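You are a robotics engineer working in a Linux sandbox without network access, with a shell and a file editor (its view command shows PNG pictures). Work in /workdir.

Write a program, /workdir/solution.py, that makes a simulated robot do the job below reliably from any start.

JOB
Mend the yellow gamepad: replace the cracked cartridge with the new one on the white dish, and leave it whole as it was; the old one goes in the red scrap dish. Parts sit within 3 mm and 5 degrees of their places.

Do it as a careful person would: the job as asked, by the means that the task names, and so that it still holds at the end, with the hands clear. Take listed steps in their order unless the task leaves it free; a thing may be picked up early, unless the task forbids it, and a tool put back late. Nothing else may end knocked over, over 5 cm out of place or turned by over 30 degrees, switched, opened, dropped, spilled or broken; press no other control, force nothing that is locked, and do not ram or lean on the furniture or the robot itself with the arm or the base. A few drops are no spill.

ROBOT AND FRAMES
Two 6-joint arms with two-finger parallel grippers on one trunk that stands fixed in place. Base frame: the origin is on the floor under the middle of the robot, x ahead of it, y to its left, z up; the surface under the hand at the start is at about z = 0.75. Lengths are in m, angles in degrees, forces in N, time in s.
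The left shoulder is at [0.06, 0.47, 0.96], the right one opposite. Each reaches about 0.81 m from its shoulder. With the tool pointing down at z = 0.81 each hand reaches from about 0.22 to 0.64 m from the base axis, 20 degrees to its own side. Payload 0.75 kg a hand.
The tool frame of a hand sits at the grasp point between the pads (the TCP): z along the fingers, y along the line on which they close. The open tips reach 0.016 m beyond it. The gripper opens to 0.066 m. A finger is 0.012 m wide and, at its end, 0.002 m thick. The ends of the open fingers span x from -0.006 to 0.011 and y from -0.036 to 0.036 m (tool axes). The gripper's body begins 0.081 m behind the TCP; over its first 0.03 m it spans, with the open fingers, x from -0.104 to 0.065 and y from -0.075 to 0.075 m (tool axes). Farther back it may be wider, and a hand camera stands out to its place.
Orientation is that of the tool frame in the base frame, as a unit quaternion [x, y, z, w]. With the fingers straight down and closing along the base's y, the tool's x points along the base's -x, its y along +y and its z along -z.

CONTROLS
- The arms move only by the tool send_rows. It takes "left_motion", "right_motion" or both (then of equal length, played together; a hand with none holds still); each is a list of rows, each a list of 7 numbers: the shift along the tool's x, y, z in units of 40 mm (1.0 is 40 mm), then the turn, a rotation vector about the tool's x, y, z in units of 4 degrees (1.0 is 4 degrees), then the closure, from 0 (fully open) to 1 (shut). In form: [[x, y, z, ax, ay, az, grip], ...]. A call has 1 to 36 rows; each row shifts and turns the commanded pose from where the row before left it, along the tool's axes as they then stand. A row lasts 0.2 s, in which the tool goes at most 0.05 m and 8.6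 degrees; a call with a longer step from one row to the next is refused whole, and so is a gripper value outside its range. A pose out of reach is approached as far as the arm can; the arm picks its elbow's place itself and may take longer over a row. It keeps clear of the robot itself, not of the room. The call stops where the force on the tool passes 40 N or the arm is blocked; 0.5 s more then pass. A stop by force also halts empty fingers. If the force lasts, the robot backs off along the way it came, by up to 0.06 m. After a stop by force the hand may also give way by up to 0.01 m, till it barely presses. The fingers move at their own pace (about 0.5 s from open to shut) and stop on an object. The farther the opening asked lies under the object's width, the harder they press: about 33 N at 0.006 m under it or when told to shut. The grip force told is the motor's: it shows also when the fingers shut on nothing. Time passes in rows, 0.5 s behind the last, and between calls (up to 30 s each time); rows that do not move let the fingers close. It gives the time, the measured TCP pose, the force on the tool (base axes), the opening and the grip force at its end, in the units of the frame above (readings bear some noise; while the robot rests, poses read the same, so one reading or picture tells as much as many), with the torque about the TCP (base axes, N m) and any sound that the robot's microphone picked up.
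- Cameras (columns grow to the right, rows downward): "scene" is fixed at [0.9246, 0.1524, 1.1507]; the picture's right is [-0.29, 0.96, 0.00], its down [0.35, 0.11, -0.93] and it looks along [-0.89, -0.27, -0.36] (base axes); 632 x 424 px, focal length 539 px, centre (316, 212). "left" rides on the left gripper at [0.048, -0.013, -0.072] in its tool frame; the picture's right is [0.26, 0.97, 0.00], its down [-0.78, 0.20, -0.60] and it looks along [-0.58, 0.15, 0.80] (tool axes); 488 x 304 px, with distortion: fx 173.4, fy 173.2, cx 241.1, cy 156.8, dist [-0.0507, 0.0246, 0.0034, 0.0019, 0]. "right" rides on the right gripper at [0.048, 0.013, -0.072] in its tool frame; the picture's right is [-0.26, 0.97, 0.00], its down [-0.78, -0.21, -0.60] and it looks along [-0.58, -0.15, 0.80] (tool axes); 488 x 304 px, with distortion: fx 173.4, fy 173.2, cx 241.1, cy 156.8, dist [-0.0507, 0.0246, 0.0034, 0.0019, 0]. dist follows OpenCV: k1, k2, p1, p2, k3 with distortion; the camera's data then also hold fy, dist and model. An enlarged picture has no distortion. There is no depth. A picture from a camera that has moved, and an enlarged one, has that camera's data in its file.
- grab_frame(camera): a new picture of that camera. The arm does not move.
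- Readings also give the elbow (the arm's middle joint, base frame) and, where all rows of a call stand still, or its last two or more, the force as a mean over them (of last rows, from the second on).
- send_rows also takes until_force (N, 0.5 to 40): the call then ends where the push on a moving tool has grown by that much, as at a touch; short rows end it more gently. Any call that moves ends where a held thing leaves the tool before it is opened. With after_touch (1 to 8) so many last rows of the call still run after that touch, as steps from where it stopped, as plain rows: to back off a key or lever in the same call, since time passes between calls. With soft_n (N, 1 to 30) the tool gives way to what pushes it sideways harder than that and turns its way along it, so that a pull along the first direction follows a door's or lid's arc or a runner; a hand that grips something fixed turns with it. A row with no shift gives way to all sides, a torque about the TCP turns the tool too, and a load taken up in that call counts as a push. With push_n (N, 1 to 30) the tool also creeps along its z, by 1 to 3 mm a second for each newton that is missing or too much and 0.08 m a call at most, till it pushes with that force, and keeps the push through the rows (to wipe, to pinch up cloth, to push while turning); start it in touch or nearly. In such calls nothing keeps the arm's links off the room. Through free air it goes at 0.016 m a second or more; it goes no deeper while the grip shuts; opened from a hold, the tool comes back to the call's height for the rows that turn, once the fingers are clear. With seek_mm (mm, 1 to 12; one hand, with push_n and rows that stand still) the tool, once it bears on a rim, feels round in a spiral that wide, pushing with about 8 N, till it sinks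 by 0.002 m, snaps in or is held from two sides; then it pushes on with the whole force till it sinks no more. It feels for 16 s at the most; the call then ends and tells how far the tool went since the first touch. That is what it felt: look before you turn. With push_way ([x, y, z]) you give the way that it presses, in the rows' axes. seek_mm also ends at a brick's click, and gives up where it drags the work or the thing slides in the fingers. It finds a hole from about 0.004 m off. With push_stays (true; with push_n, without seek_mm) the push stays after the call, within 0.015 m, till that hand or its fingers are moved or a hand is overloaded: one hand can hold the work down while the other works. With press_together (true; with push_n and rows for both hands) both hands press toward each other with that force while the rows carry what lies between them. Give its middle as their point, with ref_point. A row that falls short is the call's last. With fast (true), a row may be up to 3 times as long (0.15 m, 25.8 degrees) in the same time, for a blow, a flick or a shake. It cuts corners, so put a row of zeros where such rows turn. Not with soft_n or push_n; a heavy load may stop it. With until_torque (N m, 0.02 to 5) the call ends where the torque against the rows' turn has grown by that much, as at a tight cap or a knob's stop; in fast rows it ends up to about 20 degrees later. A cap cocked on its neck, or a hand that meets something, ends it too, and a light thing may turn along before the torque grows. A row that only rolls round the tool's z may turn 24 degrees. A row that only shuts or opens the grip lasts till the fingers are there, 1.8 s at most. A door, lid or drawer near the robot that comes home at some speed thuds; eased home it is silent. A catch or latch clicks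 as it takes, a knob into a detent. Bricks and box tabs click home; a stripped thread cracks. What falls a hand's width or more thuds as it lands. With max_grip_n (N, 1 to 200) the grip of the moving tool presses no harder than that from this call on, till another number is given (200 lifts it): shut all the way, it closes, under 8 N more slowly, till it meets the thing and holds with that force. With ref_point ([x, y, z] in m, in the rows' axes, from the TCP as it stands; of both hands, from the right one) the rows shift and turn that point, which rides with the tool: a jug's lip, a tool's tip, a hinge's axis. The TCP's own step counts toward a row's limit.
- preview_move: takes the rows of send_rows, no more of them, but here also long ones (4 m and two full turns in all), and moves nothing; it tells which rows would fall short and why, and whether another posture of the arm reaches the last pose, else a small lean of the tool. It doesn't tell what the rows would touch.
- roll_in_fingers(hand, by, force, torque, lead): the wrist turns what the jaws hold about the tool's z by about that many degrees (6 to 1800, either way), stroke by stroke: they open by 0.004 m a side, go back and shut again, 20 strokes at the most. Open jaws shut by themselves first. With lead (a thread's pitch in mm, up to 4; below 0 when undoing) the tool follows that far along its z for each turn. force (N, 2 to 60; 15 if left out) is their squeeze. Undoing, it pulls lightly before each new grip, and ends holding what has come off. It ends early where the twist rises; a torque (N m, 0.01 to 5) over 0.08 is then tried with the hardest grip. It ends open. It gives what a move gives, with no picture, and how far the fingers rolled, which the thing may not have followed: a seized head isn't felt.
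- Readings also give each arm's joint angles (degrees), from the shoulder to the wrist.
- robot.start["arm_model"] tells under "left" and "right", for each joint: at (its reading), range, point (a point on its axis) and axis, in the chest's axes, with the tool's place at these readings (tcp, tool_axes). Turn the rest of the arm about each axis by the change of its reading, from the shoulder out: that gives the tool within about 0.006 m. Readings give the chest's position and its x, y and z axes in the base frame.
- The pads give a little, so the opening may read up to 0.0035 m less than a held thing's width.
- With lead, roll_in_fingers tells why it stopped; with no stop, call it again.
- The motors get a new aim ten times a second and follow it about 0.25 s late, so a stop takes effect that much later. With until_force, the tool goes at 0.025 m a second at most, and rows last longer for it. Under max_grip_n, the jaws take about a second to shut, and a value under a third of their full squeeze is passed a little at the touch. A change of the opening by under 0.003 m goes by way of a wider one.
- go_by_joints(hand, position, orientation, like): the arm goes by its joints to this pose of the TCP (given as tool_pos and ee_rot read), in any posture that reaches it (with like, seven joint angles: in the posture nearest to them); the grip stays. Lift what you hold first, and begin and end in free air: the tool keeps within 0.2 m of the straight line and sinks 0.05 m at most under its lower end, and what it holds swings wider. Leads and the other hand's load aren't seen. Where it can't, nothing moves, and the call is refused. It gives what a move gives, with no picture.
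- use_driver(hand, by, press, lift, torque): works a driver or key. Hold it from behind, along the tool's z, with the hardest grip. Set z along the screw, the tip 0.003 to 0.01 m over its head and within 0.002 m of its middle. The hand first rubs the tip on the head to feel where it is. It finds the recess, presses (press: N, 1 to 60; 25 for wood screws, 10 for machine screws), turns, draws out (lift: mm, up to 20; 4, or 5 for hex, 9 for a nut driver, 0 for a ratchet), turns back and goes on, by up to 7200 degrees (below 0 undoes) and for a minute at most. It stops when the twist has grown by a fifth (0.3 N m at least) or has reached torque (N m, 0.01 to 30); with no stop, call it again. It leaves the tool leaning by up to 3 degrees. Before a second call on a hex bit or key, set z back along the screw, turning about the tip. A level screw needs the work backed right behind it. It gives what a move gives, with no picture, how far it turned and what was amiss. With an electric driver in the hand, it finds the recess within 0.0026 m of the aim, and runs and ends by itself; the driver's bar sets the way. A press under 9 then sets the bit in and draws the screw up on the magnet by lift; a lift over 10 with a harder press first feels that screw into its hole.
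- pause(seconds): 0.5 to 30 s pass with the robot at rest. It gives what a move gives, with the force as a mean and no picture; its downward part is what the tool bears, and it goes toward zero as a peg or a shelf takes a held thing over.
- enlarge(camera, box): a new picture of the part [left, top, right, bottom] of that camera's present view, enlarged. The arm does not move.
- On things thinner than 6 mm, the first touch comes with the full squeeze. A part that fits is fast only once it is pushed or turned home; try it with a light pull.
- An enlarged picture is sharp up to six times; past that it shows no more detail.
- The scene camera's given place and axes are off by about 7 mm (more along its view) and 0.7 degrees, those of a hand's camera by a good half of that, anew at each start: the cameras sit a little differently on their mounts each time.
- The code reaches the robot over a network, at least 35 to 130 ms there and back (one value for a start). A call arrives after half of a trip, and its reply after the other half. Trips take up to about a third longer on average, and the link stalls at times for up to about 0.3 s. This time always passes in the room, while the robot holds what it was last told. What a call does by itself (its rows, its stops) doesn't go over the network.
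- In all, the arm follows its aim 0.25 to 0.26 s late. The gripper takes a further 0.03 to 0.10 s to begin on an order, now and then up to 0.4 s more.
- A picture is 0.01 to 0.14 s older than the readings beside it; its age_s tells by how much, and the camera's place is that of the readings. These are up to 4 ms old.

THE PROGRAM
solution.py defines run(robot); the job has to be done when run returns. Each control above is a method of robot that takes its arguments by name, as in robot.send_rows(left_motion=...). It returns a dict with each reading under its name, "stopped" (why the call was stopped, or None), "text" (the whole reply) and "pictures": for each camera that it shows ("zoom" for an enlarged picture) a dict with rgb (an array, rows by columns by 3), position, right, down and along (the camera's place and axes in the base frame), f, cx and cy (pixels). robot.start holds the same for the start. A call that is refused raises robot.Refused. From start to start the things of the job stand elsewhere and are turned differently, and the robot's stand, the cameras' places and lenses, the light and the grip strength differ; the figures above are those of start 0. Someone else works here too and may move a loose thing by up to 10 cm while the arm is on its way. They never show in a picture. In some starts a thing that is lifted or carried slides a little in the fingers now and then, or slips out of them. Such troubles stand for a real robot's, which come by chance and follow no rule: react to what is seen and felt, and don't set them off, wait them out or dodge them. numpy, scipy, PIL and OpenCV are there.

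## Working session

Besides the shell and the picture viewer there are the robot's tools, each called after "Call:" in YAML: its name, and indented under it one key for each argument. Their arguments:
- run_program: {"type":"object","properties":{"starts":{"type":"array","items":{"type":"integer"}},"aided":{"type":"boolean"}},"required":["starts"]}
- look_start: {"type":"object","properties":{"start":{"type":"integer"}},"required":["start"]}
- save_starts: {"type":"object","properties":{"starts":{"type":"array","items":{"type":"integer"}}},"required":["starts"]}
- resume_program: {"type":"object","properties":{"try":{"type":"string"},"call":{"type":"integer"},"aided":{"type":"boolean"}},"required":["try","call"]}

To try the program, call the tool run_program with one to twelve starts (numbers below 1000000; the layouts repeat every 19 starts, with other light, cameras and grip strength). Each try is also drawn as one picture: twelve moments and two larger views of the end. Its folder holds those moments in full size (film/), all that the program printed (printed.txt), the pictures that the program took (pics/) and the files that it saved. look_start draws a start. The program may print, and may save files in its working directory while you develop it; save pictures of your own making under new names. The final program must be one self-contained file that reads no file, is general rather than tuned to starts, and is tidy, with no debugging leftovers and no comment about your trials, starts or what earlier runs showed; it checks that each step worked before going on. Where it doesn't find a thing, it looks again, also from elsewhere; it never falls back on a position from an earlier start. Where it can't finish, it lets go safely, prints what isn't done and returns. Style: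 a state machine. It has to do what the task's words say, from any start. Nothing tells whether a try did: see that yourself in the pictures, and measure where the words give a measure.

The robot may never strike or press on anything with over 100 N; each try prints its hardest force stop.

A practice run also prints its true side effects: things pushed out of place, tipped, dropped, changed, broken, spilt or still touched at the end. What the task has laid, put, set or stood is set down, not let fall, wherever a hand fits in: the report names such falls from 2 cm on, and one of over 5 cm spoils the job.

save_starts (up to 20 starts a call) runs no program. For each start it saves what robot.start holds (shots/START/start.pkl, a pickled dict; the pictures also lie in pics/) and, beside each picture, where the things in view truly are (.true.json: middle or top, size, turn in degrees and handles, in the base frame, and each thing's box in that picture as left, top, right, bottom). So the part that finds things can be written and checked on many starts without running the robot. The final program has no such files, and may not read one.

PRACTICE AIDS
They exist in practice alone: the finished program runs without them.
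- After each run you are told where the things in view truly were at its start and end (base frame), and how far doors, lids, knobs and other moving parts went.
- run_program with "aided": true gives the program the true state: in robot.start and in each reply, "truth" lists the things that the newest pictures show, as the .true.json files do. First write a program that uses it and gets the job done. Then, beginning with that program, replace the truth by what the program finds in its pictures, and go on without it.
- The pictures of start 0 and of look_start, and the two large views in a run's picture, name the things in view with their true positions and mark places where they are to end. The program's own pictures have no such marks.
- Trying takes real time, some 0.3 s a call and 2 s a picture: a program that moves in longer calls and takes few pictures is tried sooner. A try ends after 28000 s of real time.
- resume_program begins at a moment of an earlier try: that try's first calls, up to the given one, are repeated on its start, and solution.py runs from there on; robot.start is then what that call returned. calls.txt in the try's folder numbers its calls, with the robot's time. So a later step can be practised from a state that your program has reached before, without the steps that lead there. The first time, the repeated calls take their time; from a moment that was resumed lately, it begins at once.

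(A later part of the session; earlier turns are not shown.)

View /tmp/t333777.png

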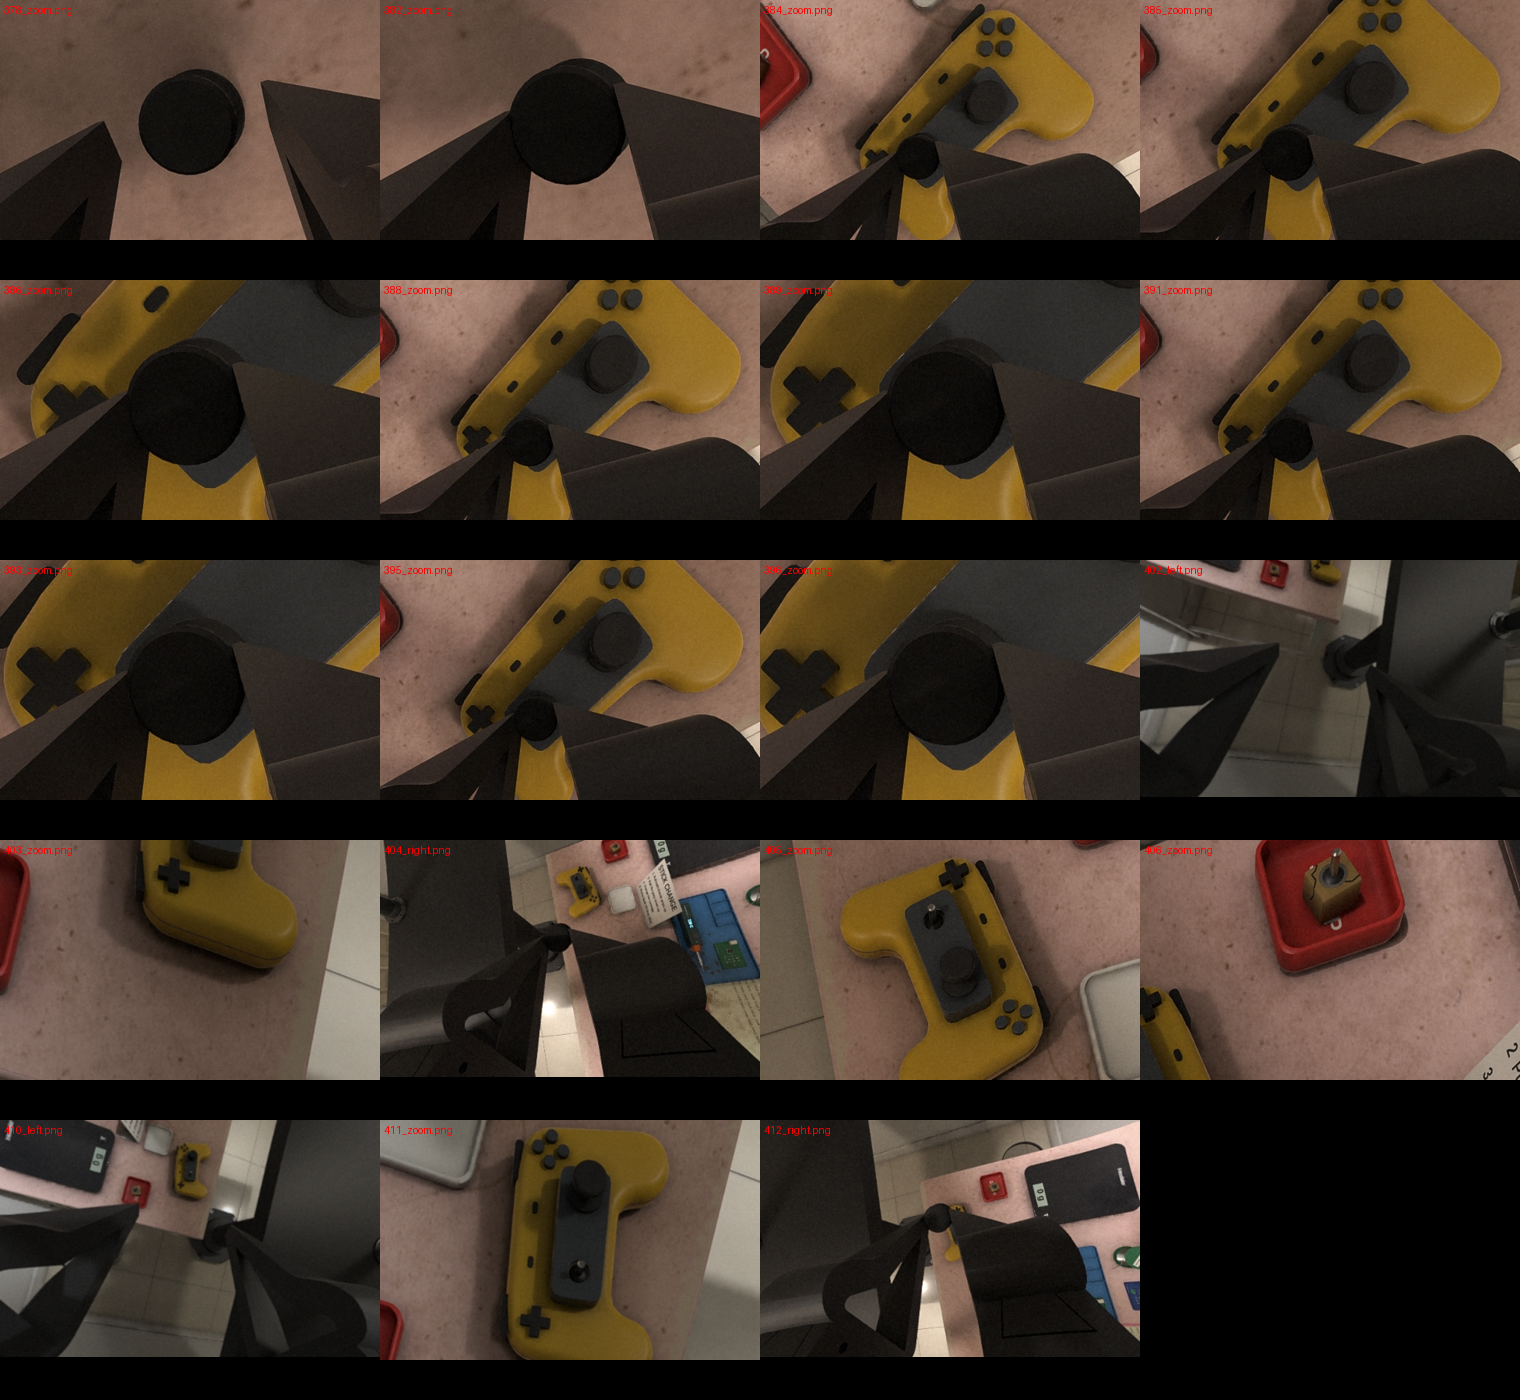

